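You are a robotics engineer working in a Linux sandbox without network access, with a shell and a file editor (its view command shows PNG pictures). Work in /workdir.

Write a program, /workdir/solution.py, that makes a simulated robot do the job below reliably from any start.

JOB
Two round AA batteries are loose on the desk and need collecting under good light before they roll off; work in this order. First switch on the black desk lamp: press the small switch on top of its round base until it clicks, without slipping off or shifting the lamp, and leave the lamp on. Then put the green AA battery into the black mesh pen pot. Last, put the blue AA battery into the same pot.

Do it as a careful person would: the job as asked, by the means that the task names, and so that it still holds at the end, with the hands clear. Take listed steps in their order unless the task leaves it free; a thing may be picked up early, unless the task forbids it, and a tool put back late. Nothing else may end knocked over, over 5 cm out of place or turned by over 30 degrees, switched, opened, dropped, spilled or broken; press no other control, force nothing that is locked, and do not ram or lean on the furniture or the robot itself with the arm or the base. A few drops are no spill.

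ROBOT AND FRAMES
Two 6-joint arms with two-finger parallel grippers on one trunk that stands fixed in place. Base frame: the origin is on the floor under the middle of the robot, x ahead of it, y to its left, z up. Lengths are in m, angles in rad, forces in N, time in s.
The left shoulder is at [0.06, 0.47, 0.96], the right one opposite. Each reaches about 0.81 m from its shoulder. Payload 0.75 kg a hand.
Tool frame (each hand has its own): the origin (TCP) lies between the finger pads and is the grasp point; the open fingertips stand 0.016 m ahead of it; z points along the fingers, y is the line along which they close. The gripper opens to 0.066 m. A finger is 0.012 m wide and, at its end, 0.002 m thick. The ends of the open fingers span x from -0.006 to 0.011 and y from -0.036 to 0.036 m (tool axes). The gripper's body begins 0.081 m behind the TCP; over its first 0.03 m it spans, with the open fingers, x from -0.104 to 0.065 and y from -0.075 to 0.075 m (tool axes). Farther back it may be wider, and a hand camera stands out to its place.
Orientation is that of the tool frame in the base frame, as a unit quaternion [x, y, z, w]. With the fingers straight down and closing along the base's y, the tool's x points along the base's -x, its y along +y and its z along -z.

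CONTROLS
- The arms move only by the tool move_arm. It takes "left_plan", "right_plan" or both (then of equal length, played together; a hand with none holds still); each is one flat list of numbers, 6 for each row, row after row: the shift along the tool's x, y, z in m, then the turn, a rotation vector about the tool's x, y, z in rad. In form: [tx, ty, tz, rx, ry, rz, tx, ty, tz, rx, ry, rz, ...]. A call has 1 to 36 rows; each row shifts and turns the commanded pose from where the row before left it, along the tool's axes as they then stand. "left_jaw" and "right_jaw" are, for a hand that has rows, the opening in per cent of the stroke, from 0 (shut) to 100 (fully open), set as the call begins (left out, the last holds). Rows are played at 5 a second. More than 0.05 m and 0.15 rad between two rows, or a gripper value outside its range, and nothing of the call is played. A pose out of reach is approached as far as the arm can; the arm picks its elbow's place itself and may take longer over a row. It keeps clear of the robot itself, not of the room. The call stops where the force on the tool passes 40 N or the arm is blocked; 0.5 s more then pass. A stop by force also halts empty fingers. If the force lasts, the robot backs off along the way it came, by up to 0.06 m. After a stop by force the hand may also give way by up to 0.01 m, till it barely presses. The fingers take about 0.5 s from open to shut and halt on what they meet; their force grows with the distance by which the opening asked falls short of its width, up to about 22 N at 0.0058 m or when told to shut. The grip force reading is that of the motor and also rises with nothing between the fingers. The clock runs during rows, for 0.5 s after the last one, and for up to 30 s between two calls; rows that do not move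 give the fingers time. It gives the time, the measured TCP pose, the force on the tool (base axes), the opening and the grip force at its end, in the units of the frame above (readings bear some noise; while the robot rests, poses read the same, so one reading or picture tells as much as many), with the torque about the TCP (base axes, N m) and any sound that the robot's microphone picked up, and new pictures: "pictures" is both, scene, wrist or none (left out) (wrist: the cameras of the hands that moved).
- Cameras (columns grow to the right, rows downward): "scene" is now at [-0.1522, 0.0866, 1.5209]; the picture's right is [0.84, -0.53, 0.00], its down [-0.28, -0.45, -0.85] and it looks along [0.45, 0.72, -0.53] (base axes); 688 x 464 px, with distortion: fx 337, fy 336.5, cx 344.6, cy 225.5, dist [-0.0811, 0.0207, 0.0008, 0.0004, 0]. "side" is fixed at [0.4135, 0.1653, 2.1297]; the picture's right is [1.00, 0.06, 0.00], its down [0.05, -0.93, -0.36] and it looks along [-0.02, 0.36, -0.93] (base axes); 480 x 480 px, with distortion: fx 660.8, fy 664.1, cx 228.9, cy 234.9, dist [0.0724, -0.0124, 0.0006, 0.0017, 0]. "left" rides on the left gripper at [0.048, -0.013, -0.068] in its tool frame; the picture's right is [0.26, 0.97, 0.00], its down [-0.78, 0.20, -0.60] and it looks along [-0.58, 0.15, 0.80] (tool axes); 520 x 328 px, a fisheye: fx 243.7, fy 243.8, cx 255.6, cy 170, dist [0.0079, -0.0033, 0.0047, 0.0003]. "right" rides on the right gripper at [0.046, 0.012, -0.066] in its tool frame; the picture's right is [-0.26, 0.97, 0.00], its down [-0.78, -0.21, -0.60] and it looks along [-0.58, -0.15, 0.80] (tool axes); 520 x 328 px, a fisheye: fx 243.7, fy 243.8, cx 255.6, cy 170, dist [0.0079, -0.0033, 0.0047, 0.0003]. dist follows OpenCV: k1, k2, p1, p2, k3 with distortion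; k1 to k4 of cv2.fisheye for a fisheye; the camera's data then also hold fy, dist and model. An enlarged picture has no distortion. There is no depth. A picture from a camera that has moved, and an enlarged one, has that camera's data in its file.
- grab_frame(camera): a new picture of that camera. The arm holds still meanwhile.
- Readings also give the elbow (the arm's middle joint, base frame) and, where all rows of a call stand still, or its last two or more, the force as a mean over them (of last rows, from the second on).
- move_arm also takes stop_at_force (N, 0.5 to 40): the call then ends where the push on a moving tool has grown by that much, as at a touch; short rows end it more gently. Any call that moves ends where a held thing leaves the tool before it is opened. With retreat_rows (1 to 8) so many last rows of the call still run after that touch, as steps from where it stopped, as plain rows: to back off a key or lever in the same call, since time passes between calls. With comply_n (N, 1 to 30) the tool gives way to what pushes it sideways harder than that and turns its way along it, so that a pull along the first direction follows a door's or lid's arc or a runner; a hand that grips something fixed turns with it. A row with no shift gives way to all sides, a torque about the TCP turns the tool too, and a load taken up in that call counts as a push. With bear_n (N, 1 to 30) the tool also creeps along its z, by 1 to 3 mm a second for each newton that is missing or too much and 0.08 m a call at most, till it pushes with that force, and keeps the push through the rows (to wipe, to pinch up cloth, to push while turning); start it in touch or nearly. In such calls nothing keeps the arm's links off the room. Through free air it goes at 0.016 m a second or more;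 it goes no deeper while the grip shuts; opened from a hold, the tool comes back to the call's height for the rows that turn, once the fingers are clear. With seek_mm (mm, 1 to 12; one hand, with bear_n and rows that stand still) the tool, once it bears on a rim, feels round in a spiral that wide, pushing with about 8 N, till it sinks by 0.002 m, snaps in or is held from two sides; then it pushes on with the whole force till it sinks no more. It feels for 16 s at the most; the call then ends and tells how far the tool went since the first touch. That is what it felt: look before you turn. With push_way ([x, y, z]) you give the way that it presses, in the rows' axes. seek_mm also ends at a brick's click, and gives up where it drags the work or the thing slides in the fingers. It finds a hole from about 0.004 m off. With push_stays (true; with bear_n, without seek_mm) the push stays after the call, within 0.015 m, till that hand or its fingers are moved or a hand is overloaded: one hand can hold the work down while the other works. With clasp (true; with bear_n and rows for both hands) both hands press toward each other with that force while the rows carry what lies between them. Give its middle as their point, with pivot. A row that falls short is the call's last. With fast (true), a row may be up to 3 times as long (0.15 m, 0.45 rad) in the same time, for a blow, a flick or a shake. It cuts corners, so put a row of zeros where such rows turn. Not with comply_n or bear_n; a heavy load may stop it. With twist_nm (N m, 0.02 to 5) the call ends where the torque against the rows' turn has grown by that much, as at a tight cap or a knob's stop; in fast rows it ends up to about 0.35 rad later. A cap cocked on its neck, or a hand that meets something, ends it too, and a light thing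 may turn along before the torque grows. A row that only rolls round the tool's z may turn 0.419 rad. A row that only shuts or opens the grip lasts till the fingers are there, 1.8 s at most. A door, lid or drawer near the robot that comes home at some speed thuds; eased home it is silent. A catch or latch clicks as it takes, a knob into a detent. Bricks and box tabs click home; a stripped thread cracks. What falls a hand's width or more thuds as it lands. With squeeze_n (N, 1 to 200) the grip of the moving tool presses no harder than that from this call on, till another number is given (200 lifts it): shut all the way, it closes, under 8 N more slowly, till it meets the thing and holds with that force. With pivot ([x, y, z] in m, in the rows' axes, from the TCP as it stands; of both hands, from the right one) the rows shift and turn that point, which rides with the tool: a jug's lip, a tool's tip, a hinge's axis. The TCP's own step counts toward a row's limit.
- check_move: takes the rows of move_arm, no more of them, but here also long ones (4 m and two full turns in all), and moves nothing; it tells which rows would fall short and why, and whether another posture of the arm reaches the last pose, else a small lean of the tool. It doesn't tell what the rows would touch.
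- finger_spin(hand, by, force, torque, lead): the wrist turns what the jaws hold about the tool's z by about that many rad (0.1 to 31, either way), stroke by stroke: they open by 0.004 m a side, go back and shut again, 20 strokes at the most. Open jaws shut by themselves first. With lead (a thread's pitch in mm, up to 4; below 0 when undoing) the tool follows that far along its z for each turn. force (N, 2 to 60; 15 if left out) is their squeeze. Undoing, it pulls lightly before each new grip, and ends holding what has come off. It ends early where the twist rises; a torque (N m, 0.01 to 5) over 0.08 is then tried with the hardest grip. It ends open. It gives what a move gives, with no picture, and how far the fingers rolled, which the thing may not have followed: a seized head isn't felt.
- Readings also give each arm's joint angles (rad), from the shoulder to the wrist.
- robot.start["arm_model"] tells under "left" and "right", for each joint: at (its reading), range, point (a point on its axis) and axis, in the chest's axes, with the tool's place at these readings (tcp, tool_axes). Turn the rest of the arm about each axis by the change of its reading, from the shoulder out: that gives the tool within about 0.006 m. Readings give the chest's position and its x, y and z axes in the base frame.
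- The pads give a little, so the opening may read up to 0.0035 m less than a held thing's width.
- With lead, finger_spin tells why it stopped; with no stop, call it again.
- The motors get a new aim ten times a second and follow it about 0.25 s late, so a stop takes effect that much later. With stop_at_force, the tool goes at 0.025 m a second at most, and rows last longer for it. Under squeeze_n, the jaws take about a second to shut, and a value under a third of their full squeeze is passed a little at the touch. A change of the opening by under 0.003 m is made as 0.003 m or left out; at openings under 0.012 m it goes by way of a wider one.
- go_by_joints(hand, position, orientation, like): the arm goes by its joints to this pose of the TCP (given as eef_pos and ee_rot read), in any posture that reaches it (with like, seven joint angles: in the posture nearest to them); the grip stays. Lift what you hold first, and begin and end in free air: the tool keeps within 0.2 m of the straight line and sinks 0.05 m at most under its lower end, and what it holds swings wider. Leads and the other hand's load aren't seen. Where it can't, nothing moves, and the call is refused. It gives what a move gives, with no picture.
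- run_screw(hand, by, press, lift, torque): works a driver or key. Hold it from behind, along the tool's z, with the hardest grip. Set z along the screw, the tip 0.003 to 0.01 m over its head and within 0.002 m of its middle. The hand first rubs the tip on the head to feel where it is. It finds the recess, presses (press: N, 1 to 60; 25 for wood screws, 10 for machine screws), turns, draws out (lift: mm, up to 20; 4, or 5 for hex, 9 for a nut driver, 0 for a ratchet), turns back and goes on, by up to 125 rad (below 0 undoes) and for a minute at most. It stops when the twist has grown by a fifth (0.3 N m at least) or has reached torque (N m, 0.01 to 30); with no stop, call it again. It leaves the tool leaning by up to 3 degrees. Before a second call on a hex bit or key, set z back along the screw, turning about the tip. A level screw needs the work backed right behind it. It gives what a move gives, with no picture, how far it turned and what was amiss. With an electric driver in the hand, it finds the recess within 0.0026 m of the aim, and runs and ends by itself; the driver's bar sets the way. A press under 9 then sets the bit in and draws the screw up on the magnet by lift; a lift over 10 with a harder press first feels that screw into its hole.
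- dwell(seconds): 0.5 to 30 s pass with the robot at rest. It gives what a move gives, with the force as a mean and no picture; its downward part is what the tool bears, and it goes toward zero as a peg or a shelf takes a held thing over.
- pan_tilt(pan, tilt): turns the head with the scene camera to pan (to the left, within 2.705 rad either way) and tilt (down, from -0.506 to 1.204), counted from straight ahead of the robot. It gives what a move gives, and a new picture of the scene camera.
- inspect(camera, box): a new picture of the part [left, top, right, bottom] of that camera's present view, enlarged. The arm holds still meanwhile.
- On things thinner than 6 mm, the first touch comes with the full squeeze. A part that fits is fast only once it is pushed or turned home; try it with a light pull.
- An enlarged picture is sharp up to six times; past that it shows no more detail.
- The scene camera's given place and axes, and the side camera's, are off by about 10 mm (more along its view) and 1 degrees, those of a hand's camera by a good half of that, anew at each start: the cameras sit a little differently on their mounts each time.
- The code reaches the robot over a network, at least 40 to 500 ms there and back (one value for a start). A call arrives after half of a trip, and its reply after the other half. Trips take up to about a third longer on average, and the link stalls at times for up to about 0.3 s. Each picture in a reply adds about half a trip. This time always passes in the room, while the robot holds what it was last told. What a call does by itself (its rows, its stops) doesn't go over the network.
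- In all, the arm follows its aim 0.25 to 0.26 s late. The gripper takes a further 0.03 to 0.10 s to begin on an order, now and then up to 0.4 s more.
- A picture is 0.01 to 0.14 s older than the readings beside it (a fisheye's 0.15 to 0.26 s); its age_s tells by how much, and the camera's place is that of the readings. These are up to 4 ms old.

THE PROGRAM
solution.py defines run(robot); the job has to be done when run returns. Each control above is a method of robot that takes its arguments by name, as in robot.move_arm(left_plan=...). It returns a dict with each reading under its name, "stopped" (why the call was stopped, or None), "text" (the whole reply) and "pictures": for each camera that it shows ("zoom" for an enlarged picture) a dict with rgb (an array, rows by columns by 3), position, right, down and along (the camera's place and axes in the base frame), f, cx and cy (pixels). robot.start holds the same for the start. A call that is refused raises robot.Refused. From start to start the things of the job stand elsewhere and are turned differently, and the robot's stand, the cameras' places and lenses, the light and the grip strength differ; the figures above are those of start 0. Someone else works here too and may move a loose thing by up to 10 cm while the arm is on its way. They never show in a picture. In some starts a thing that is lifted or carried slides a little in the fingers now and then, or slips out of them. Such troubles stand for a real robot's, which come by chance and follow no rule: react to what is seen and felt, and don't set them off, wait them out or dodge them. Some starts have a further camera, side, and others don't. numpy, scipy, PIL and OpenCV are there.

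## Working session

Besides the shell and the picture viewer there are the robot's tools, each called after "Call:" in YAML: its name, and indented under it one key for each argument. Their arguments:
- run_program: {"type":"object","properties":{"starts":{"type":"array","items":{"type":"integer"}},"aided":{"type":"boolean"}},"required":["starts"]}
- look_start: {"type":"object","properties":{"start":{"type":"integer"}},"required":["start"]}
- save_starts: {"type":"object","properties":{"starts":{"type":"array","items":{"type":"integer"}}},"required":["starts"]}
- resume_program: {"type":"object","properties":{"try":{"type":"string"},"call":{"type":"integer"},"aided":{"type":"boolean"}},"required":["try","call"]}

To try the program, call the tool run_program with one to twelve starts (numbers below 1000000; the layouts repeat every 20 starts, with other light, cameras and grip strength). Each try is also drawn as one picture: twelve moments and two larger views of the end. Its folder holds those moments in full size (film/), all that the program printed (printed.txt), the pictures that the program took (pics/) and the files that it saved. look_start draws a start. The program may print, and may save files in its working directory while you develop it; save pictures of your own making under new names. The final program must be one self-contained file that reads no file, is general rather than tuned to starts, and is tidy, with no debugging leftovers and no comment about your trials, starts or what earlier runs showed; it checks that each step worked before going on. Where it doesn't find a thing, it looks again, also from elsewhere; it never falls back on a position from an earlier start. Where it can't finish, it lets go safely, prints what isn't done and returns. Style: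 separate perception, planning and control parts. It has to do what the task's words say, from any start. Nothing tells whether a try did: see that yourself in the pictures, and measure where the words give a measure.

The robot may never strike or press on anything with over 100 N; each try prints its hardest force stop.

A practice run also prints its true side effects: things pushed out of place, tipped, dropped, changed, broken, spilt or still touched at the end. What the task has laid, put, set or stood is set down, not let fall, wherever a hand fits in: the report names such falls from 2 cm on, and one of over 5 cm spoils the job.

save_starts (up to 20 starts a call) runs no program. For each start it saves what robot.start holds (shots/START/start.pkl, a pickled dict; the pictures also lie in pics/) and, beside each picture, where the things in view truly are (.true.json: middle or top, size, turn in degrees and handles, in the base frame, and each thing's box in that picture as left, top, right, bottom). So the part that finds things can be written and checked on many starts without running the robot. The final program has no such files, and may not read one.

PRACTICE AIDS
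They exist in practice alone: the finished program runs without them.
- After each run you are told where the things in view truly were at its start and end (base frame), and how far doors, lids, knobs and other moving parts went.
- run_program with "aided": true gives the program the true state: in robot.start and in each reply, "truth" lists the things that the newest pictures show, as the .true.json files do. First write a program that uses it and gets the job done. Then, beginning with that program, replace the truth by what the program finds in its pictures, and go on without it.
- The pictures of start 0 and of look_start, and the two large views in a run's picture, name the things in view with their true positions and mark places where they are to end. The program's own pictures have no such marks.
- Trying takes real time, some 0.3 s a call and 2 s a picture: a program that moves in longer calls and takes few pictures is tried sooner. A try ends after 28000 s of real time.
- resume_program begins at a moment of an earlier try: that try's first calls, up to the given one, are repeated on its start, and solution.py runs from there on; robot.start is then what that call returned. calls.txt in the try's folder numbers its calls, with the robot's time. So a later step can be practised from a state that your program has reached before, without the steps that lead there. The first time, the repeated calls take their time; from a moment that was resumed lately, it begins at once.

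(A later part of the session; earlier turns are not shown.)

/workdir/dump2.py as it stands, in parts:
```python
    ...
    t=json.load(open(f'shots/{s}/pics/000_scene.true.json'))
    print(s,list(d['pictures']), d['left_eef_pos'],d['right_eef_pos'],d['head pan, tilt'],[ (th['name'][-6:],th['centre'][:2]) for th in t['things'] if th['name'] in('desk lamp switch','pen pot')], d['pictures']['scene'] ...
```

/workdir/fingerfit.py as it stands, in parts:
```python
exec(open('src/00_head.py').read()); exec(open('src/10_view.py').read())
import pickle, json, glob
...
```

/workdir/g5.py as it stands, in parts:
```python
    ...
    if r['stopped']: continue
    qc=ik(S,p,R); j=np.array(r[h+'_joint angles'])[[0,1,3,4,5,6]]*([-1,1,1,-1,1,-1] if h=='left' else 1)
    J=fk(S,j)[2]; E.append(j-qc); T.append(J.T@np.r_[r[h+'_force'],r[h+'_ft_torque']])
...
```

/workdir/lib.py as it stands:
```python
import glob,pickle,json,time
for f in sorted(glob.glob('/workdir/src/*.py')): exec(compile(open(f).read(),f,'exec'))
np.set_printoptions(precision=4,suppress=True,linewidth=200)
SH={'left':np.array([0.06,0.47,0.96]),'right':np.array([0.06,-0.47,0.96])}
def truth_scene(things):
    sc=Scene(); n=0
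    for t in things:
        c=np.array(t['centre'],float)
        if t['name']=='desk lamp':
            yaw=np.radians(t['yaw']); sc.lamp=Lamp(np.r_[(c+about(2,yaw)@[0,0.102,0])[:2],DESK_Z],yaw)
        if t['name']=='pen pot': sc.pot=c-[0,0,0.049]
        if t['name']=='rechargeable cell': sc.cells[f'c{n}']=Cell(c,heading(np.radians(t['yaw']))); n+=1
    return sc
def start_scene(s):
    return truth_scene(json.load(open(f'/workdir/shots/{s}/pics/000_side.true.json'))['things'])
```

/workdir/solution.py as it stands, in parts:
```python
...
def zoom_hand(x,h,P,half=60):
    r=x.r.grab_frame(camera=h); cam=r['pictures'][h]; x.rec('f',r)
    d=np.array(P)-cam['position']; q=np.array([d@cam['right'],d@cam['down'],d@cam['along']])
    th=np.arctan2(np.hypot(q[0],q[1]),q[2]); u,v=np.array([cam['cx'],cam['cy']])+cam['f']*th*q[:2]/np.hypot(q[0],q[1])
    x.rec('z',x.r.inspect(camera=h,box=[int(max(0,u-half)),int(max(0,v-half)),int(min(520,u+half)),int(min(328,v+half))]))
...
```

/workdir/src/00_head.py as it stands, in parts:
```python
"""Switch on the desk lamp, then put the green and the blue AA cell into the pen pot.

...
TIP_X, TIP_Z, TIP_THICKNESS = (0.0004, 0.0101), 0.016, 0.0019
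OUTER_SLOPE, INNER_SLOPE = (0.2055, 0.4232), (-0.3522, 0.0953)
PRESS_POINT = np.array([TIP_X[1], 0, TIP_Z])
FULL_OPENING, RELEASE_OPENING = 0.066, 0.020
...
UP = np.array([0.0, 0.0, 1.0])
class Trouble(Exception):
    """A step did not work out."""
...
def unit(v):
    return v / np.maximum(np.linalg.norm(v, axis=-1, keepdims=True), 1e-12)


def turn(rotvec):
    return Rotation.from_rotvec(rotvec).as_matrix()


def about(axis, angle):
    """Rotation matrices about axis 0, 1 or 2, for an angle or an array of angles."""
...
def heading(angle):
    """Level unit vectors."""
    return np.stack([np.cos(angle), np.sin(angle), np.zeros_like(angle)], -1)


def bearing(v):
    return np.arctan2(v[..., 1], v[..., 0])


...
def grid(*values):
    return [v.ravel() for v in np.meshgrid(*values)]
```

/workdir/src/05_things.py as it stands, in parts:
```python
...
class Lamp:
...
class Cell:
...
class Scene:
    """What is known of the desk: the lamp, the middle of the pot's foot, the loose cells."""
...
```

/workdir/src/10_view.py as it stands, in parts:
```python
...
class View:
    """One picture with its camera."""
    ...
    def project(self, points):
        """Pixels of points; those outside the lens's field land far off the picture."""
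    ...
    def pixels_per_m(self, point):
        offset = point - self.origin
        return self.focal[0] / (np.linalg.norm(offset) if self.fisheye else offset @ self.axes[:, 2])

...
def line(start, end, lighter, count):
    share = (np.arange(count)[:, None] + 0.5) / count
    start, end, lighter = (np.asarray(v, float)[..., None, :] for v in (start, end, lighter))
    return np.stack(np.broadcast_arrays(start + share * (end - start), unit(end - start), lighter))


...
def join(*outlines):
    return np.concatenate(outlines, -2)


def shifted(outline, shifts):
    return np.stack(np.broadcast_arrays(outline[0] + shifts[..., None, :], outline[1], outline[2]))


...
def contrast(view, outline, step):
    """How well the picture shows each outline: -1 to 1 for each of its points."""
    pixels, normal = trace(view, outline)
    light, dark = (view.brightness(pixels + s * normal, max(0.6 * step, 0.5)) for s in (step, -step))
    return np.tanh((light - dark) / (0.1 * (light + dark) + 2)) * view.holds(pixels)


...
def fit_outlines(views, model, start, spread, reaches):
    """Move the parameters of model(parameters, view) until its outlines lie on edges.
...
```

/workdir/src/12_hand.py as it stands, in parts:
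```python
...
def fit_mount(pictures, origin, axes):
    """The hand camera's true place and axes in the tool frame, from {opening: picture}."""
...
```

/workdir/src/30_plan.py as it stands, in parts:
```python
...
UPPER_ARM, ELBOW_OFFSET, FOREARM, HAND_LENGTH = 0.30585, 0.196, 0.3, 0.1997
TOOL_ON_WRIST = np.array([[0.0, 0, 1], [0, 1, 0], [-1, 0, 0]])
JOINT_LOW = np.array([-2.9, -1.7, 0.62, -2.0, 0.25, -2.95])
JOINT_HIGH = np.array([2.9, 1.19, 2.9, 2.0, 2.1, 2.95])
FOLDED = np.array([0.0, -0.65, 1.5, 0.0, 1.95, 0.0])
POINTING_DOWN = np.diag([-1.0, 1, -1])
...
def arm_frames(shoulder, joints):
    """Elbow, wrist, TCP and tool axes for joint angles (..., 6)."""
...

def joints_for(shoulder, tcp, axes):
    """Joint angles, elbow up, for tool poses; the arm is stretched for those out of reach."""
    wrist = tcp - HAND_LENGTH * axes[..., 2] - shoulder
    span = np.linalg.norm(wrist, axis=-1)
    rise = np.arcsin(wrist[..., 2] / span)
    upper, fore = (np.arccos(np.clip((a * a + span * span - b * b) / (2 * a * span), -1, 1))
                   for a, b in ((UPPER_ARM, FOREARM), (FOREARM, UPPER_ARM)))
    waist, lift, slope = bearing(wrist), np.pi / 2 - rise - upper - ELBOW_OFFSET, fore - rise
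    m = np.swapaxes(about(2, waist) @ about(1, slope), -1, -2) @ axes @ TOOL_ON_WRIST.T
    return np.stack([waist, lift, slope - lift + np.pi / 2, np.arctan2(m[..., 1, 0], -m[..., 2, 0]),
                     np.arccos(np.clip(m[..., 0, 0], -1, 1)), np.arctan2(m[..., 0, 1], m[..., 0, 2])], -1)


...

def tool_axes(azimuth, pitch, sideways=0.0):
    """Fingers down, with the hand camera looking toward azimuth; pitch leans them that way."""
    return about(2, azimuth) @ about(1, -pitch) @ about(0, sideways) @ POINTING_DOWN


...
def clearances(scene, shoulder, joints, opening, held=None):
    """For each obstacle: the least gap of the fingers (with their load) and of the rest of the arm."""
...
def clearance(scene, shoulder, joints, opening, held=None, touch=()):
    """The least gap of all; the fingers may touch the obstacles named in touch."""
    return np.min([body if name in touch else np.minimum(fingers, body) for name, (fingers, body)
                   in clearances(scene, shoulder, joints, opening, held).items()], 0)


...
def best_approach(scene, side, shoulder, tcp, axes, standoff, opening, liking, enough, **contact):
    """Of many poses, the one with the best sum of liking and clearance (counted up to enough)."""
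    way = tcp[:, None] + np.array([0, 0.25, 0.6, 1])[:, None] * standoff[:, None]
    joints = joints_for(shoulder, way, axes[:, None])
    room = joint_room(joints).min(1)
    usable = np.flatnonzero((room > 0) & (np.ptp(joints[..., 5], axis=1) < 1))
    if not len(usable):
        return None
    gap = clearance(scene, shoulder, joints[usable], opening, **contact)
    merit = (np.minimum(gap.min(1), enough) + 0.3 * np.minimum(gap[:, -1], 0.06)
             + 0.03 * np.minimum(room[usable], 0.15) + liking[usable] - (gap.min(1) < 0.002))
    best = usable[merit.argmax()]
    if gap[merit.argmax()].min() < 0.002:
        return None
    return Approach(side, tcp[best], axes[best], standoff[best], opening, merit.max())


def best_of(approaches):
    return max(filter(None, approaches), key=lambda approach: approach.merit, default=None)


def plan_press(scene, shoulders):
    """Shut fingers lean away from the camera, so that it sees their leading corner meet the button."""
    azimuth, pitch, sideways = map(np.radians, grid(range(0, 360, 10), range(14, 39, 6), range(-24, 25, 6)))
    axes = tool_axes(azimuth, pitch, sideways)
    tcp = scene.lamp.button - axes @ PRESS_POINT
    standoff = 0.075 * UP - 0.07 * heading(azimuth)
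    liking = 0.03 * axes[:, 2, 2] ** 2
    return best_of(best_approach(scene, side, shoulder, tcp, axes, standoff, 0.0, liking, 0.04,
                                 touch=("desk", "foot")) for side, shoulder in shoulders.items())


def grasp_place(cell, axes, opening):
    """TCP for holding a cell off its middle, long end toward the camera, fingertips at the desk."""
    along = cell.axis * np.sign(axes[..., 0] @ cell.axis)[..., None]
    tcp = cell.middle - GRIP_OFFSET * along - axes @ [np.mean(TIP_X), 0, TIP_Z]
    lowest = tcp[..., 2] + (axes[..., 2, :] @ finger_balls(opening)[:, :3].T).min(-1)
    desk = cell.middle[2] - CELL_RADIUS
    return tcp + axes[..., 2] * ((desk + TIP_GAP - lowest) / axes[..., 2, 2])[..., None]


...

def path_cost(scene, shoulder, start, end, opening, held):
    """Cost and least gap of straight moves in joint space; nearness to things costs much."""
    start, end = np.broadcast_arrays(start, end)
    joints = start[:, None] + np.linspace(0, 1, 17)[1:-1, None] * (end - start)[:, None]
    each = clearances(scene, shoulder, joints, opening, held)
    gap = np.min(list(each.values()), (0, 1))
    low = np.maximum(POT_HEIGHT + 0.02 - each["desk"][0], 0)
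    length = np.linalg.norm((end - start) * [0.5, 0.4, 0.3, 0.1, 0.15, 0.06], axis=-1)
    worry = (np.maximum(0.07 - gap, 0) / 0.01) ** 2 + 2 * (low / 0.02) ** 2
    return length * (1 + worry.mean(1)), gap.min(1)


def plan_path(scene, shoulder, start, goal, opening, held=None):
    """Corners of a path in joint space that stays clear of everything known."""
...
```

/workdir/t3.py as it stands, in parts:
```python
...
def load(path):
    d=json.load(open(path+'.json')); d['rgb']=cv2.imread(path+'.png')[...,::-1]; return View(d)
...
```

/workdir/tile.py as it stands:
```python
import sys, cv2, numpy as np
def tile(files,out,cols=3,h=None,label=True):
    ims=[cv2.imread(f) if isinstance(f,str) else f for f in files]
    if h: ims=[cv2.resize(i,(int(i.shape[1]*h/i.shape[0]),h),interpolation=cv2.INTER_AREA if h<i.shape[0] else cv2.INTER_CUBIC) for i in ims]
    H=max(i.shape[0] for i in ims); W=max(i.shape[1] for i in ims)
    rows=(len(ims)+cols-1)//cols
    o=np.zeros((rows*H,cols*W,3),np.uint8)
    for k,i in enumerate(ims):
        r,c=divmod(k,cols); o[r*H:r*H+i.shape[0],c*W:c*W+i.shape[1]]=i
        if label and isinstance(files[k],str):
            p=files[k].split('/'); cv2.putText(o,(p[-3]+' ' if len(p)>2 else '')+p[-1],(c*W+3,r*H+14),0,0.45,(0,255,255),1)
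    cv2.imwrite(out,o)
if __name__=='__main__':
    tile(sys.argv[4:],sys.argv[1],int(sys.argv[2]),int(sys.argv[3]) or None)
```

View /workdir/t.png

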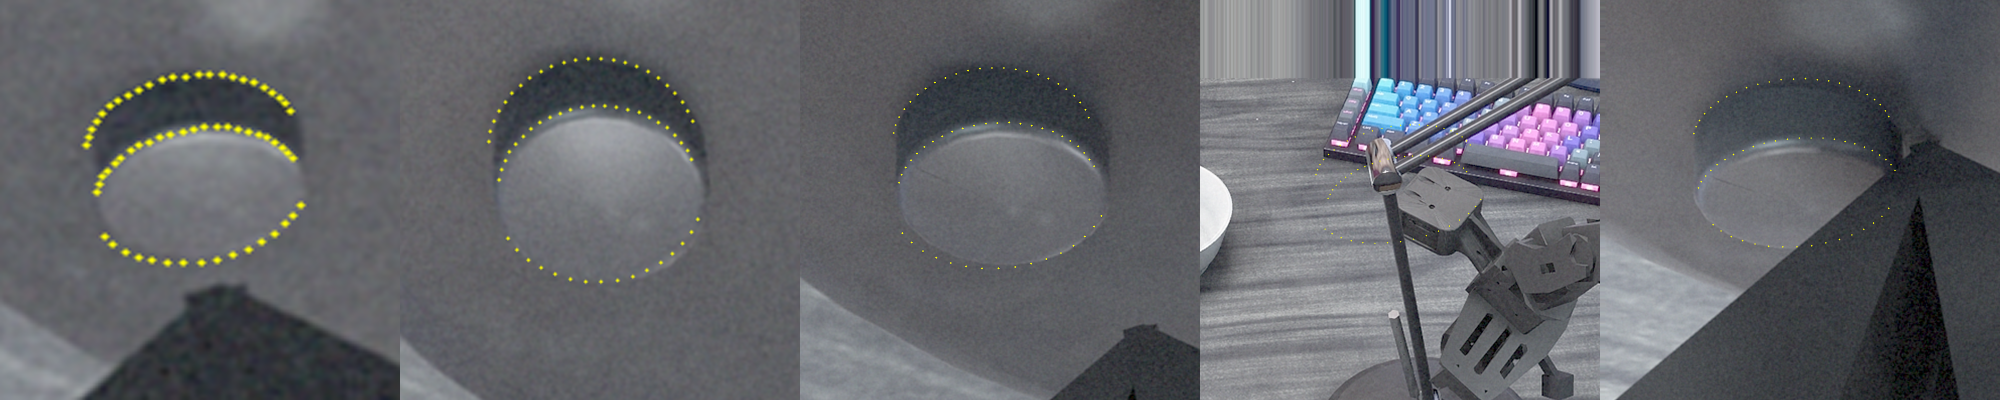

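```bash
cd /workdir; python3 - <<'E'
s=open('src/30_plan.py').read()
s=s.replace("JOINT_LOW = np.array([-2.9, -1.7, 0.62, -2.0, 0.25, -2.95])","JOINT_LOW = np.array([-2.9, -1.7, 0.62, -2.0, -1.7, -2.95])")
a=s.index('def joints_for'); b=s.index('def tool_axes')
s=s[:a]+'''def joints_for(shoulder, tcp, axes, near_roll=0.0):
    """Joint angles for tool poses: elbow up, and of the two wrists the one nearer to near_roll."""
    wrist = tcp - HAND_LENGTH * axes[..., 2] - shoulder
    span = np.linalg.norm(wrist, axis=-1)
    rise = np.arcsin(wrist[..., 2] / span)
    upper, fore = (np.arccos(np.clip((a * a + span * span - b * b) / (2 * a * span), -1, 1))
                   for a, b in ((UPPER_ARM, FOREARM), (FOREARM, UPPER_ARM)))
    waist, lift, slope = bearing(wrist), np.pi / 2 - rise - upper - ELBOW_OFFSET, fore - rise
    m = np.swapaxes(about(2, waist) @ about(1, slope), -1, -2) @ axes @ TOOL_ON_WRIST.T
    sign = np.where(np.cos(np.arctan2(m[..., 1, 0], -m[..., 2, 0]) - near_roll) < 0, -1, 1)
    return np.stack([waist, lift, slope - lift + np.pi / 2, np.arctan2(sign * m[..., 1, 0], -sign * m[..., 2, 0]),
                     sign * np.arccos(np.clip(m[..., 0, 0], -1, 1)),
                     np.arctan2(sign * m[..., 0, 1], sign * m[..., 0, 2])], -1)


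def joint_room(joints):
    """How far the joints are from their limits and the wrist from being straight."""
    return np.minimum(np.minimum(joints - JOINT_LOW, JOINT_HIGH - joints).min(-1), np.abs(joints[..., 4]) - 0.18)


def push_offset(shoulder, joints, point, force):
    """The change of the joints' aims with which a held point of the tool exerts a force."""
    _, _, tcp, axes = arm_frames(shoulder, joints + 1e-5 * np.vstack([np.zeros(6), np.eye(6)]))
    places = tcp + axes @ point
    return (places[1:] - places[0]) / 1e-5 @ force / JOINT_STIFFNESS


'''+s[b:]
s=s.replace("FOLDED =","JOINT_STIFFNESS = np.array([150.0, 265, 227, 20, 37, 10])\nFOLDED =")
s=s.replace("""    joints = joints_for(shoulder, way, axes[:, None])
""","""    joints = joints_for(shoulder, way, axes[:, None], joints_for(shoulder, tcp + standoff, axes)[:, 3:4])
""")
s=s.replace("(np.ptp(joints[..., 5], axis=1) < 1)","(np.ptp(joints, axis=1).max(1) < 0.9)")
a=s.index('def plan_press'); b=s.index('def grasp_place')
s=s[:a]+'''def leading_point(axes):
    """The point of the shut fingertips that meets a level top first, in the tool frame."""
    down = np.clip(-axes[..., 2, :] / 0.3, -1, 1)
    return [np.mean(TIP_X), 0, TIP_Z] + down * [np.ptp(TIP_X) / 2, TIP_THICKNESS, 0]


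def plan_press(scene, shoulders):
    """Shut fingers on the button, the hand leaning so that the arm passes between stem and shade."""
    azimuth, lean, roll = map(np.radians, grid(range(0, 360, 5), range(20, 56, 5), range(-120, 121, 20)))
    axes = tool_axes(azimuth, lean) @ about(2, roll)
    tcp = scene.lamp.button - np.einsum("nij,nj->ni", axes, leading_point(axes))
    standoff = 0.06 * UP - 0.075 * heading(azimuth)
    sight = unit(axes @ SIGHT_LINE)
    liking = -0.004 * lean - 0.03 * np.maximum(np.abs(np.arccos(-sight[:, 2]) - np.radians(48)) - 0.2, 0)
    return best_of(best_approach(scene, side, shoulder, tcp, axes, standoff, 0.0, liking, 0.035,
                                 touch=("desk", "foot")) for side, shoulder in shoulders.items())


'''+s[b:]
open('src/30_plan.py','w').write(s)
s=open('src/00_head.py').read()
s=s.replace("PRESS_POINT = np.array([TIP_X[1], 0, TIP_Z])","SIGHT_LINE = np.array([-0.04, 0, 0.084])")
open('src/00_head.py','w').write(s)
E
cat > t8.py <<'E'
from lib import *
for s in (0,1,6,7,9,10,16):
    sc=start_scene(s); t=time.time(); a=plan_press(sc,SH); S=SH[a.side]; qs=joints_for(S,a.tcp+a.standoff,a.axes); q=joints_for(S,a.tcp,a.axes,qs[3]); z=a.axes[:,2]
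    f=lambda q:{k:round(v[1]*1000) for k,v in clearances(sc,S,q,0).items() if k in('desk','foot','stem','shade')}
    print(f"{s:2d} {a.side[0]} az {np.degrees(bearing(z)):4.0f} tilt {np.degrees(np.arccos(-z[2])):3.0f} cam {np.degrees(bearing(a.axes@SIGHT_LINE)):4.0f} {np.degrees(np.arccos(-unit(a.axes@SIGHT_LINE)[2])):3.0f}",q[3:].round(2),qs[3:].round(2),f(q),f(qs),f'{time.time()-t:.1f}')
    t=time.time(); C=plan_path(sc,S,FOLDED,qs,0.066); P=np.concatenate([np.linspace(u,v,15) for u,v in zip([FOLDED]+C,C)]); print('   path',(clearance(sc,S,P,0.066)[::3]*1000).round(),f'{time.time()-t:.1f}')
E
python3 t8.py
```

```text
 0 l az   85 tilt  45 cam  121  46 [0.85 1.23 2.66] [0.79 1.41 2.67] {'desk': 41, 'foot': 25, 'stem': 29, 'shade': 98} {'desk': 101, 'foot': 117, 'stem': 97, 'shade': 60} 0.6
   path [350. 329. 287. 258. 240. 224. 218. 215. 221. 229. 226. 165.  97.  65.  61.] 0.4
 1 r az   45 tilt  50 cam   15  58 [-0.79 -0.35  1.95] [-0.97 -0.37  2.07] {'desk': 32, 'foot': 27, 'stem': 35, 'shade': 42} {'desk': 92, 'foot': 104, 'stem': 115, 'shade': 50} 0.6
   path [203. 188. 176. 166. 158. 156. 127. 108. 114. 110.  70. 104.  68.  58.  52.] 0.5
 6 r az   45 tilt  50 cam   15  58 [-0.36 -0.33  1.65] [-0.49 -0.31  1.74] {'desk': 32, 'foot': 25, 'stem': 33, 'shade': 35} {'desk': 92, 'foot': 103, 'stem': 113, 'shade': 51} 0.7
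   path [189. 172. 152. 127. 114. 108.  84.  70.  83. 100.  73.  88.  66.  61.  54.] 0.6
 7 r az   45 tilt  50 cam   15  58 [-0.51 -0.41  1.7 ] [-0.71 -0.39  1.85] {'desk': 32, 'foot': 27, 'stem': 35, 'shade': 28} {'desk': 92, 'foot': 104, 'stem': 115, 'shade': 45} 0.7
   path [164. 152. 143. 135. 124. 119.  84.  68.  76.  95.  65.  85.  62.  59.  50.] 0.5
 9 r az   45 tilt  50 cam   15  58 [-0.68 -0.49  1.75] [-0.95 -0.47  1.95] {'desk': 32, 'foot': 27, 'stem': 35, 'shade': 28} {'desk': 92, 'foot': 104, 'stem': 115, 'shade': 45} 0.8
   path [150. 109.  87.  79.  71.  69.  65.  69.  80.  90.  70.  78.  60.  59.  52.] 0.5
10 r az   45 tilt  50 cam   15  58 [-0.34 -0.33  1.63] [-0.46 -0.31  1.72] {'desk': 32, 'foot': 27, 'stem': 35, 'shade': 29} {'desk': 92, 'foot': 104, 'stem': 115, 'shade': 46} 0.6
   path [185. 167. 142. 113.  97.  92.  71.  64.  70.  83.  59.  79.  56.  53.  48.] 0.6
16 r az   50 tilt  55 cam   81  46 [-0.31 -0.4  -1.89] [-0.38 -0.41 -1.85] {'desk': 22, 'foot': 27, 'stem': 45, 'shade': 37} {'desk': 82, 'foot': 119, 'stem': 125, 'shade': 54} 0.8
   path [211. 177. 160. 142. 104. 118. 112. 108. 105. 104. 104.  83.  64.  64.  53.] 0.5
```

```bash
cd /workdir; cat > src/40_control.py <<'E'
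# ------------------------------------------------------------------ control

# Friction leaves each joint this far behind its aim, moving forward and backward.
LAG_FORWARD = np.array([0.002, 0.010, 0.009, 0.003, 0.002, 0.002])
LAG_BACKWARD = np.array([-0.002, -0.026, -0.009, -0.004, -0.010, -0.003])
BRISK, GENTLE, CREEP = 0.025, 0.010, 0.003  # m a row


def zoom(robot, camera, view, point, radius):
    """An enlarged view of what lies within radius of a point."""
    half = np.clip(radius * view.pixels_per_m(point), 36, 150) * (view.size / view.size[1] if camera == "scene" else 1)
    middle = np.clip(view.project(point), half, view.size - half)
    box = [int(value) for value in (*(middle - half), *(middle + half))]
    return View(robot.inspect(camera=camera, box=box)["pictures"]["zoom"], view.origin, view.axes)


class Arm:
    """One arm with its gripper and its hand camera."""

    def __init__(self, robot, side):
        self.robot, self.side = robot, side
        self.shoulder = np.add(robot.start["chest position"], robot.start["arm_model"][side]["point"][1])
        self.aim, self.sounds, self.held = np.zeros(6), [], None
        self.read(robot.start)
        self.aim = self.joints
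        camera = View(robot.start["pictures"][side])
        self.mount = (camera.origin - self.tcp) @ self.axes, self.axes.T @ camera.axes
        self.calibrated = False

    def read(self, reply):
        self.tcp = np.array(reply[f"{self.side}_eef_pos"])
        self.axes = Rotation.from_quat(reply[f"{self.side}_ee_rot"]).as_matrix()
        self.joints = joints_for(self.shoulder, self.tcp, self.axes, self.aim[3])
        self.opening = reply[f"{self.side}_grip_width"]
        self.sounds.append(str(reply.get("heard", "")))

    def play(self, aims, rest=0, **options):
        """Move the joints' aims through the given values, a row for each where that is allowed."""
        steps = [self.aim]
        for aim in aims:
            steps.extend(subdivide(self.shoulder, steps[-1], aim, 0.045, 0.14))
        _, _, tcp, axes = arm_frames(self.shoulder, np.array(steps + [steps[-1]] * rest))
        rows = np.hstack([np.einsum("nij,ni->nj", axes[:-1], np.diff(tcp, axis=0)),
                          Rotation.from_matrix(np.swapaxes(axes[:-1], 1, 2) @ axes[1:]).as_rotvec()])
        self.aim = steps[-1]
        for first in range(0, len(rows), 36):
            reply = self.robot.move_arm(**{f"{self.side}_plan": rows[first:first + 36].ravel().tolist()}, **options)
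            self.read(reply)
            if reply["stopped"]:
                self.aim = self.joints
                raise Trouble(f"the {self.side} arm was stopped ({reply['stopped']})")

    def follow(self, corners, pace, rest=0):
        """Go through joint angles, leading each joint by its friction."""
        lag = np.clip(self.aim - self.joints, LAG_BACKWARD - 0.03, LAG_FORWARD + 0.03)
        path, aims = [self.joints], []
        for corner in corners:
            path.extend(subdivide(self.shoulder, path[-1], corner, pace, 0.11))
        for before, after in zip(path, path[1:]):
            wanted = np.where(after > before, np.maximum(lag, LAG_FORWARD), np.minimum(lag, LAG_BACKWARD))
            lag = lag + (wanted - lag) * np.minimum(np.abs(after - before) / 0.004, 1)
            aims += [after + lag] if aims else [before + lag, after + lag]
        self.play(aims, rest)

    def slide(self, tcp, axes, pace=GENTLE, rest=0):
        """Go along a straight line."""
        count = int(np.linalg.norm(tcp - self.tcp) / pace) + 1
        rotvec = Rotation.from_matrix(self.axes.T @ axes).as_rotvec()
        path = [self.joints]
        for share in np.arange(1, count + 1) / count:
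            path.append(joints_for(self.shoulder, self.tcp + share * (tcp - self.tcp),
                                   self.axes @ turn(share * rotvec), path[-1][3]))
        self.follow(path[1:], 1.5 * pace, rest)

    def settle(self, tcp, axes, pace=GENTLE, within=0.0015):
        for _ in range(3):
            self.slide(tcp, axes, pace, rest=1)
            if np.linalg.norm(tcp - self.tcp) < within:
                break

    def travel(self, scene, goal):
        self.follow(plan_path(scene, self.shoulder, self.joints, goal, self.opening, self.held), BRISK, rest=1)

    def grip(self, opening, rest=3):
        self.play([], rest, **{f"{self.side}_jaw": 100 * opening / FULL_OPENING})

    def picture(self):
        return self.robot.grab_frame(camera=self.side)["pictures"][self.side]

    def look(self):
        return View(self.picture(), self.tcp + self.axes @ self.mount[0], self.axes @ self.mount[1])

    def calibrate(self):
        """Find out from the fingers' outlines how the camera sits on the hand."""
        pictures = {}
        for opening in (FULL_OPENING, 0.0):
            self.grip(opening, rest=4)
            pictures[opening] = self.picture()
        origin, axes, share = fit_mount(pictures, *self.mount)
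        if share < 0.4:
            raise Trouble(f"the {self.side} hand's camera does not make out the fingers")
        self.mount, self.calibrated = (origin, axes), True


E
python3 - <<'E'
s=open('/workdir/src/30_plan.py').read()
s=s.replace('''def path_cost(''','''def subdivide(shoulder, start, end, shift, angle):
    """Joint angles from start (left out) to end, the tool moving by at most shift and angle between them."""
    _, _, tcp, axes = arm_frames(shoulder, np.linspace(start, end, 9))
    turns = Rotation.from_matrix(np.swapaxes(axes[:-1], 1, 2) @ axes[1:]).magnitude()
    count = max(8 * np.linalg.norm(np.diff(tcp, axis=0), axis=1).max() / shift, 8 * turns.max() / angle,
                np.abs(end - start).max() / (1.5 * angle))
    return np.linspace(start, end, int(count) + 2)[1:]


def path_cost(''')
s=s.replace('''def leading_point(''','''def retreat_places(shoulder, tcp):
    """A way from above the desk back over the robot's own deck: up a little, then inward."""
    lifted = tcp + 0.03 * UP
    aside = tcp[1] - shoulder[1]
    ahead = max(0.16, np.sqrt(max(0.21 ** 2 - aside ** 2, 0)))
    return [lifted, np.array([min(tcp[0], shoulder[0] + ahead), tcp[1], max(lifted[2], 1.12)])]


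def leading_point(''')
open('/workdir/src/30_plan.py','w').write(s)
E
cat > devlog.py <<'E'


class Logged:
    def __init__(self, robot):
        import pickle
        self._robot, self._file, self._pickle = robot, open("log.pkl", "wb"), pickle
        self.start, self.Refused, self.truth, self.count = robot.start, robot.Refused, {}, 0
        self._note("start", {}, robot.start)

    def _note(self, name, kwargs, reply):
        slim = dict(reply)
        slim["pictures"] = {c: {k: v for k, v in p.items() if k != "rgb"} for c, p in reply.get("pictures", {}).items()}
        if "truth" in slim:
            slim["truth"] = [t for t in slim["truth"] if not t["name"].endswith(" key")]
            self.last_truth = slim["truth"]
        self._pickle.dump((name, kwargs, slim), self._file)
        self._file.flush()

    def __getattr__(self, name):
        def call(**kwargs):
            reply = getattr(self._robot, name)(**kwargs)
            self.count += 1
            self.last = reply
            self._note(name, kwargs, reply)
            return reply
        return call


_run = run


def run(robot):
    np.set_printoptions(precision=4, suppress=True, linewidth=200)
    _run(Logged(robot))
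E
cat > exp1.py <<'E'
def truth_scene(things):
    sc=Scene(); n=0
    for t in things:
        c=np.array(t['centre'],float)
        if t['name']=='desk lamp':
            yaw=np.radians(t['yaw']); sc.lamp=Lamp(np.r_[(c+about(2,yaw)@[0,0.102,0])[:2],DESK_Z],yaw)
        if t['name']=='pen pot': sc.pot=c-[0,0,0.049]
        if t['name']=='rechargeable cell': sc.cells[f'c{n}']=Cell(c,heading(np.radians(t['yaw']))); n+=1
    return sc

def quick_button(v,B,spread):
    def m(x,v):
        az=bearing(v.origin-x)
        return join(arc(x-0.0047*UP,BUTTON_RADIUS,az,1.35,24),arc(x-0.0005*UP,BUTTON_RADIUS,az,1.3,24,-1),arc(x,BUTTON_RADIUS,az+np.pi,1.3,16,-1))
    r=np.arange(-spread,spread,.0005); sh=np.column_stack(grid(r,r,[0])); ppm=v.pixels_per_m(B)
    sc=contrast(v,shifted(m(B,v),sh),0.0008*ppm).mean(-1); c=B+sh[sc.argmax()]
    x,s=fit_outlines([v],m,c,[.003,.003,.0002],[3,2,2])
    print('   button',sc.max().round(2),s,x)
    return x

def run(robot):
    arms={s:Arm(robot,s) for s in('left','right')}
    def rep(a,tag,tcp=None):
        r=robot.last; sw=[t['now'] for t in r.get('truth',[]) if t['name']=='desk lamp switch']
        print(robot.count,tag,'' if tcp is None else ((a.tcp-tcp)*1000).round(1),'lag',((a.aim-a.joints)*1000).round(),'q',r[a.side+'_joint angles'][4:],'F',r[a.side+'_force'],r.get('heard',''),sw)
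    for a in arms.values():
        ax=a.axes
        for p in retreat_places(a.shoulder,a.tcp): a.slide(p,ax,BRISK); rep(a,'retreat',p)
        a.follow([np.r_[a.joints[0],FOLDED[1:]],FOLDED],BRISK); rep(a,'fold')
    robot.pan_tilt(pan=robot.start['head pan, tilt'][0],tilt=0.78)
    sc=truth_scene(robot.last_truth); print(sc)
    head=np.array([-0.125,0,0]); mid=(sc.lamp.foot+sc.pot)/2
    v=View(robot.pan_tilt(pan=float(bearing(mid-head)),tilt=0.78)['pictures']['scene'])
    zoom(robot,'scene',v,sc.lamp.foot+0.04*UP,0.14); zoom(robot,'scene',v,sc.pot+0.05*UP,0.1)
    for c in sc.cells.values(): zoom(robot,'scene',v,c.middle,0.06)
    plan=plan_press(sc,{s:a.shoulder for s,a in arms.items()}); a=arms[plan.side]
    goal=joints_for(a.shoulder,plan.tcp+plan.standoff,plan.axes); print('goal',goal)
    a.travel(sc,goal); rep(a,'standoff',plan.tcp+plan.standoff)
    a.calibrate(); print('mount',a.mount[0])
    B=sc.lamp.button; tip=leading_point(plan.axes); v=a.look(); zoom(robot,a.side,v,B,0.04); B=quick_button(v,B,0.025)
    for h in(0.03,0.010):
        p=B-plan.axes@tip+h*UP; a.settle(p,plan.axes); rep(a,'hover',p)
        v=a.look(); zoom(robot,a.side,v,B,0.025); B=quick_button(v,B,0.008)
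    for h in(0.004,0.001,-0.0015):
        p=B-plan.axes@tip+h*UP; a.slide(p,plan.axes,CREEP,rest=1); rep(a,'down',p)
    quick_button(a.look(),B,0.008)
    base=a.aim; off=push_offset(a.shoulder,a.joints,tip,-UP); print('offset',off*1000); a.sounds=[]
    for F in np.arange(1.5,16,1.5):
        a.play([base+F*off],rest=1); rep(a,f'push {F}',p)
        if any(a.sounds): break
    quick_button(a.look(),B,0.008)
    a.play([base],rest=1); rep(a,'eased',p)
    a.slide(p+0.03*UP,plan.axes,CREEP*2); rep(a,'up',p+0.03*UP)
    a.slide(plan.tcp+plan.standoff,plan.axes); rep(a,'back',plan.tcp+plan.standoff); a.look()
    a.travel(sc,FOLDED); rep(a,'fold')
    robot.grab_frame(camera='scene')
E
cat > build.py <<'E'
import sys,glob
args=sys.argv[1:]; dev='-d' in args; extra=[a for a in args if a.endswith('.py')]
s=''.join(open(f).read() for f in sorted(glob.glob('src/*.py'))+extra).rstrip('\n')+'\n'
if dev: s+=open('devlog.py').read()
open('solution.py','w').write(s); compile(s,'solution.py','exec'); print(len(s.splitlines()),'lines')
E
python3 build.py -d exp1.py
```

```text
767 lines
```

Call:
run_program:
  starts: [10]
  aided: true

```text
start 10: the program crashed; ended at 18 s after 7 calls; force stops 0; side effects: none; picture: runs/009_start10/film.png
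truly, at the start (base frame, m): desk lamp switch middle [0.467, -0.127, 0.782], slid to -0.0 (shut 0.0, open 0.002); rechargeable cell middle [0.367, 0.037, 0.767], turned -15.0 degrees; pen pot middle [0.46, 0.082, 0.809], turned 85.0 degrees; rechargeable cell middle [0.328, 0.123, 0.767], turned -140.0 degrees; desk lamp middle [0.42, -0.199, 0.988], turned 0.0 degrees; notebook middle [0.56, 0.29, 0.766], turned -2.0 degrees; sponge middle [0.55, 0.44, 0.776]; water bowl middle [0.66, 0.103, 0.786], turned -90.0 degrees
truly, at the end (base frame, m): desk lamp switch middle [0.467, -0.127, 0.782], slid to -0.0 (shut 0.0, open 0.002); rechargeable cell middle [0.367, 0.037, 0.767], turned -15.0 degrees; pen pot middle [0.46, 0.082, 0.809], turned 85.0 degrees; rechargeable cell middle [0.328, 0.123, 0.767], turned -140.0 degrees
truly, parts that move: desk lamp switch slides from 0 (shut) to 2 (open) mm: -0 at the start, -0 to -0 on the way, -0 at the end
1 retreat [-0.1  0.3 -2.1] lag [  0.  12. -22.  -1.  15.   2.] q [0.003, 1.651, 0.707] F [-10.3, 9.2, -10.8]  [-0.0]
2 retreat [-3.   3.1  4. ] lag [  3. -12.   8.  -5.   5.   3.] q [0.003, 1.772, 1.014] F [8.3, -12.6, 9.0]  [-0.0]
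3 fold  lag [-67.   9.  -9.  43.  -3. -53.] q [0.044, 1.958, -0.056] F [0.1, -2.0, -4.9]  [-0.0]
4 retreat [0.2 0.2 0.8] lag [-0. 10. -7.  0.  2.  0.] q [0.002, 1.819, 0.93] F [-15.0, -19.9, -13.1]  [-0.0]
5 retreat [ 0.1 -1.   1.5] lag [ -0. -20.   6.   9.   4.   6.] q [-0.002, 1.855, 1.168] F [8.0, 18.7, 9.7]  [-0.0]
6 fold  lag [ 83.  16.   0. -53.  -3.  56.] q [0.063, 1.958, -0.059] F [-0.4, 1.1, 3.8]  [-0.0]
Scene(lamp=None, pot=array([0.46 , 0.082, 0.76 ]), cells={'c0': Cell(middle=array([0.367, 0.037, 0.767]), axis=array([ 0.9659, -0.2588,  0.    ])), 'c1': Cell(middle=array([0.328, 0.123, 0.767]), axis=array([-0.766 , -0.6428,  0.    ]))})
Traceback (most recent call last):
  File "solution.py", line 767, in run
    _run(Logged(robot))
    ~~~~^^^^^^^^^^^^^^^
  File "solution.py", line 709, in run
    head=np.array([-0.125,0,0]); mid=(sc.lamp.foot+sc.pot)/2
                                      ^^^^^^^^^^^^
AttributeError: 'NoneType' object has no attribute 'foot'
```

```bash
cd /workdir; sed -i 's/sc=truth_scene(robot.last_truth); print(sc)/sc=truth_scene(robot.start["truth"]); print(sc)/; s/FOLDED\],BRISK); rep/FOLDED],BRISK,rest=3); rep/' exp1.py; sed -i 's/self.opening, self.held), BRISK, rest=1)/self.opening, self.held), BRISK, rest=3)/' src/40_control.py; python3 build.py -d exp1.py
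```

```text
767 lines
```

Call:
run_program:
  starts: [10]
  aided: true

```text
start 10: the program ran to its end; ended at 59 s after 42 calls; force stops 0; side effects: none; picture: runs/010_start10/film.png
truly, at the start (base frame, m): desk lamp switch middle [0.467, -0.127, 0.782], slid to -0.0 (shut 0.0, open 0.002); rechargeable cell middle [0.367, 0.037, 0.767], turned -15.0 degrees; pen pot middle [0.46, 0.082, 0.809], turned 85.0 degrees; rechargeable cell middle [0.328, 0.123, 0.767], turned -140.0 degrees; desk lamp middle [0.42, -0.199, 0.988], turned 0.0 degrees; notebook middle [0.56, 0.29, 0.766], turned -2.0 degrees; sponge middle [0.55, 0.44, 0.776]; water bowl middle [0.66, 0.103, 0.786], turned -90.0 degrees
truly, at the end (base frame, m): desk lamp switch middle [0.467, -0.127, 0.782], slid to -0.0 (shut 0.0, open 0.002); rechargeable cell middle [0.367, 0.037, 0.767], turned -15.0 degrees; pen pot middle [0.46, 0.082, 0.809], turned 85.0 degrees; rechargeable cell middle [0.328, 0.123, 0.767], turned -140.0 degrees; desk lamp middle [0.42, -0.199, 0.988], turned 0.0 degrees; right key middle [0.671, -0.367, 0.784], slid to -0.0 (shut 0.0, open 0.004); mouse pad middle [0.653, -0.566, 0.761], turned -118.0 degrees; down key middle [0.678, -0.35, 0.784], slid to -0.0 (shut 0.0, open 0.004); computer mouse middle [0.685, -0.511, 0.786], turned -108.0 degrees; left key middle [0.685, -0.332, 0.784], slid to -0.0 (shut 0.0, open 0.004); end key middle [0.706, -0.381, 0.783], slid to -0.0 (shut 0.0, open 0.004); right control key middle [0.693, -0.31, 0.784], slid to -0.0 (shut 0.0, open 0.004); right shift key middle [0.707, -0.328, 0.784], slid to -0.0 (shut 0.0, open 0.004); fn key middle [0.7, -0.292, 0.784], slid to -0.0 (shut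 0.0, open 0.004); page key middle [0.724, -0.388, 0.783], slid to -0.0 (shut 0.0, open 0.004); enter key middle [0.719, -0.348, 0.783], slid to -0.0 (shut 0.0, open 0.004)
truly, parts that move: desk lamp switch slides from 0 (shut) to 2 (open) mm: -0 at the start, -0 to 1.8 on the way, -0 at the end; right control key slides from 0 (shut) to 4 (open) mm: -0 at the start, -0 to -0 on the way, -0 at the end; fn key slides from 0 (shut) to 4 (open) mm: -0 at the start, -0 to -0 on the way, -0 at the end; menu key slides from 0 (shut) to 4 (open) mm: -0 at the start, -0 to -0 on the way, -0 at the end; left key slides from 0 (shut) to 4 (open) mm: -0 at the start, -0 to -0 on the way, -0 at the end; down key slides from 0 (shut) to 4 (open) mm: -0 at the start, -0 to -0 on the way, -0 at the end; right key slides from 0 (shut) to 4 (open) mm: -0 at the start, -0 to -0 on the way, -0 at the end; space key slides from 0 (shut) to 4 (open) mm: -0 at the start, -0 to -0 on the way, -0 at the end
.5, 8.7]  [-0.0]
3 fold  lag [-75.   8.  -5.  44.  -3. -50.] q [0.044, 1.96, -0.052] F [-0.1, -3.6, -4.6]  [-0.0]
4 retreat [0.3 0.1 0.7] lag [ 0. 11. -8.  0.  3.  0.] q [0.002, 1.819, 0.93] F [-14.6, -20.7, -13.0]  [-0.0]
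5 retreat [-0.7 -0.9  2. ] lag [ -2. -16.   2.   9.   9.  -0.] q [-0.002, 1.854, 1.173] F [8.2, 18.5, 9.5]  [-0.0]
6 fold  lag [ 87.  14.   0. -51.  -3.  55.] q [0.059, 1.963, -0.059] F [0.3, 3.0, 3.6]  [-0.0]
Scene(lamp=Lamp(foot=array([ 0.42 , -0.097,  0.76 ]), yaw=np.float64(0.0)), pot=array([0.46 , 0.082, 0.76 ]), cells={'c0': Cell(middle=array([0.367, 0.037, 0.767]), axis=array([ 0.9659, -0.2588,  0.    ])), 'c1': Cell(middle=array([0.328, 0.123, 0.767]), axis=array([-0.766 , -0.6428,  0.    ]))})
goal [ 0.6081  0.2472  2.3096 -0.4584 -0.3103  1.7209]
14 standoff [-0.9  3.1  3.2] lag [ -5.  15. -10. -15.  -3.   0.] q [-0.449, -0.316, 1.751] F [-7.6, -6.7, 5.8]  [-0.0]
mount [ 0.0463  0.007  -0.0591]
   button 0.91 0.9375 [ 0.457  -0.1258  0.785 ]
21 hover [-0.2  0.6  1.2] lag [  3.  16.  -9.  28.   4. -33.] q [-0.393, -0.269, 1.696] F [-9.5, -9.2, 3.5]  [-0.0]
   button 0.89 0.78125 [ 0.4609 -0.125   0.785 ]
26 hover [-0.1 -1.1 -1.5] lag [  1. -20.  13.  45.  -2. -48.] q [-0.353, -0.307, 1.648] F [10.5, 8.1, -10.8]  [-0.0]
   button 0.89 0.6875 [ 0.46   -0.1249  0.785 ]
29 down [-0.5 -1.1  1.5] lag [  1.  16.   7.  14. -11. -24.] q [-0.295, -0.323, 1.602] F [5.2, 2.8, 5.8]  [-0.0]
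30 down [-1.   2.6  0.6] lag [ -1.  16.  -5.  27.  -9. -31.] q [-0.33, -0.333, 1.62] F [-6.8, -5.3, 6.6]  [-0.0]
31 down [0.6 1.3 0.3] lag [ -2.  12.   4.  28.  -1. -26.] q [-0.297, -0.346, 1.592] F [-0.1, 2.4, 5.6]  [-0.0]
   button 0.62 0.625 [ 0.4586 -0.1246  0.785 ]
offset [ 0.      1.9961  1.3969 -0.7221  4.3783 -0.5355]
33 push 1.5 [ 1.5 -0.4 -0.7] lag [ -1.  14.   6.   7.   4. -15.] q [-0.279, -0.344, 1.58] F [1.7, 2.2, 4.6]  [0.0001]
34 push 3.0 [ 0.4 -1.6 -2.4] lag [  1.  17.   7.  20.   1. -28.] q [-0.286, -0.335, 1.587] F [-1.1, 0.7, 3.6] click [0.0018]
   button 0.52 0.390625 [ 0.4587 -0.1248  0.785 ]
36 eased [ 0.7 -1.4 -2.2] lag [ -2.  11.   3.   0. -11.  -9.] q [-0.265, -0.335, 1.569] F [0.2, -2.0, 2.8]  [0.0016]
37 up [-1.   0.8  1.4] lag [ -4. -22.   7.   5.   1.  -8.] q [-0.391, -0.262, 1.695] F [9.8, 8.4, -10.5]  [-0.0]
38 back [0.6 1.7 5. ] lag [  1. -16.  13.  49.  -7. -46.] q [-0.508, -0.312, 1.766] F [10.7, 8.4, -7.2]  [-0.0]
41 fold  lag [ -147.  -163. -1362. -1164.  1954.   283.] q [-0.377, 0.0, 1.225] F [1.9, -4.9, -10.8]  [-0.0]
```

```bash
cd /workdir; cat >> lib.py <<'E'
def load_log(run):
    f=open(glob.glob(f'/workdir/runs/{run}*/log.pkl')[0],'rb'); L=[]
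    try:
        while True: L.append(pickle.load(f))
    except EOFError: return L
E
python3 - <<'E'
from lib import *
L=load_log('010')
for i in (3,6,12,13,14,39,40,41):
    n,k,r=L[i]
    if n!='move_arm': continue
    h='left' if 'left_plan' in k else 'right'
    print(i,len(k[h+'_plan'])//6,r['clock'],r[h+'_joint angles'],r[h+'_eef_pos'],[l for l in r['text'].split('\n') if not l.startswith(('left_','right_','chest','head','clock'))],[x for x in r if not x.startswith(('left_','right_','chest','head','clock'))])
E
ls runs/010_start10/pics/*.png | xargs -n1 basename | tr '\n' ' '; P=runs/010_start10/pics; python3 tile.py t.png 4 330 $P/008_scene.png $P/042_scene.png $P/016_right.png $P/019_right.png $P/022_right.png $P/027_right.png $P/032_right.png $P/035_right.png $P/039_right.png $P/020_zoom.png $P/023_zoom.png $P/028_zoom.png
```

```text
3 24 8.5 [-0.077, -0.684, 0.0, 1.497, 0.044, 1.96, -0.052] [0.2065, 0.4731, 1.2504] ["left joints allow a turn about the tool's z of: [2.967, -2.967]"] ['stopped', 'text', "left joints allow a turn about the tool's z of", 'truth', 'pictures']
6 28 18.0 [-0.089, -0.691, 0.0, 1.51, 0.059, 1.963, -0.059] [0.2046, -0.4717, 1.2476] ["right joints allow a turn about the tool's z of: [2.967, -2.967]"] ['stopped', 'text', "right joints allow a turn about the tool's z of", 'truth', 'pictures']
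13 36 29.7 [0.614, 0.243, 0.0, 2.311, -0.449, -0.316, 1.751] [0.4105, -0.1894, 0.8607] ["right joints allow a turn about the tool's z of: [1.222, -4.712]"] ['stopped', 'text', "right joints allow a turn about the tool's z of", 'truth', 'pictures']
14 2 30.7 [0.616, 0.243, 0.0, 2.309, -0.449, -0.316, 1.751] [0.4108, -0.1891, 0.8609] ["right joints allow a turn about the tool's z of: [1.222, -4.712]"] ['stopped', 'text', "right joints allow a turn about the tool's z of", 'truth', 'pictures']
40 36 57.5 [0.145, -0.476, 0.0, 2.854, -0.377, 0.0, 1.225] [0.3184, -0.4325, 0.8933] ["right hand out of reach, approached as far as the arm can: row 15 (row 15: the arm can't take that pose from this posture; short by 0.01 m and 0.087 rad)", "right joints allow a turn about the tool's z of: [5.236, -6.283]"] ['stopped', 'text', 'right hand out of reach, approached as far as the arm can', "right joints allow a turn about the tool's z of", 'truth', 'pictures']
41 3 58.7 [0.145, -0.476, 0.0, 2.852, -0.377, 0.0, 1.225] [0.3188, -0.4324, 0.8937] ["right joints allow a turn about the tool's z of: [5.236, -6.283]"] ['stopped', 'text', "right joints allow a turn about the tool's z of", 'truth', 'pictures']
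000_left.png 000_right.png 000_scene.png 000_side.png 009_scene.png 010_scene.png 011_zoom.png 012_zoom.png 013_zoom.png 014_zoom.png 019_right.png 021_right.png 022_right.png 023_zoom.png 026_right.png 027_zoom.png 031_right.png 032_zoom.png 037_right.png 040_right.png 045_right.png 049_scene.png [ WARN:0@0.007] global loadsave.cpp:275 findDecoder imread_('runs/010_start10/pics/008_scene.png'): can't open/read file: check file path/integrity
[ WARN:0@0.007] global loadsave.cpp:275 findDecoder imread_('runs/010_start10/pics/042_scene.png'): can't open/read file: check file path/integrity
[ WARN:0@0.007] global loadsave.cpp:275 findDecoder imread_('runs/010_start10/pics/016_right.png'): can't open/read file: check file path/integrity
[ WARN:0@0.019] global loadsave.cpp:275 findDecoder imread_('runs/010_start10/pics/027_right.png'): can't open/read file: check file path/integrity
[ WARN:0@0.019] global loadsave.cpp:275 findDecoder imread_('runs/010_start10/pics/032_right.png'): can't open/read file: check file path/integrity
[ WARN:0@0.019] global loadsave.cpp:275 findDecoder imread_('runs/010_start10/pics/035_right.png'): can't open/read file: check file path/integrity
[ WARN:0@0.019] global loadsave.cpp:275 findDecoder imread_('runs/010_start10/pics/039_right.png'): can't open/read file: check file path/integrity
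[ WARN:0@0.019] global loadsave.cpp:275 findDecoder imread_('runs/010_start10/pics/020_zoom.png'): can't open/read file: check file path/integrity
[ WARN:0@0.027] global loadsave.cpp:275 findDecoder imread_('runs/010_start10/pics/028_zoom.png'): can't open/read file: check file path/integrity
Traceback (most recent call last):
  File "/workdir/tile.py", line 14, in <module>
    tile(sys.argv[4:],sys.argv[1],int(sys.argv[2]),int(sys.argv[3]) or None)
    ~~~~^^^^^^^^^^^^^^^^^^^^^^^^^^^^^^^^^^^^^^^^^^^^^^^^^^^^^^^^^^^^^^^^^^^^
  File "/workdir/tile.py", line 4, in tile
    if h: ims=[cv2.resize(i,(int(i.shape[1]*h/i.shape[0]),h),interpolation=cv2.INTER_AREA if h<i.shape[0] else cv2.INTER_CUBIC) for i in ims]
                                 ^^^^^^^
AttributeError: 'NoneType' object has no attribute 'shape'
```

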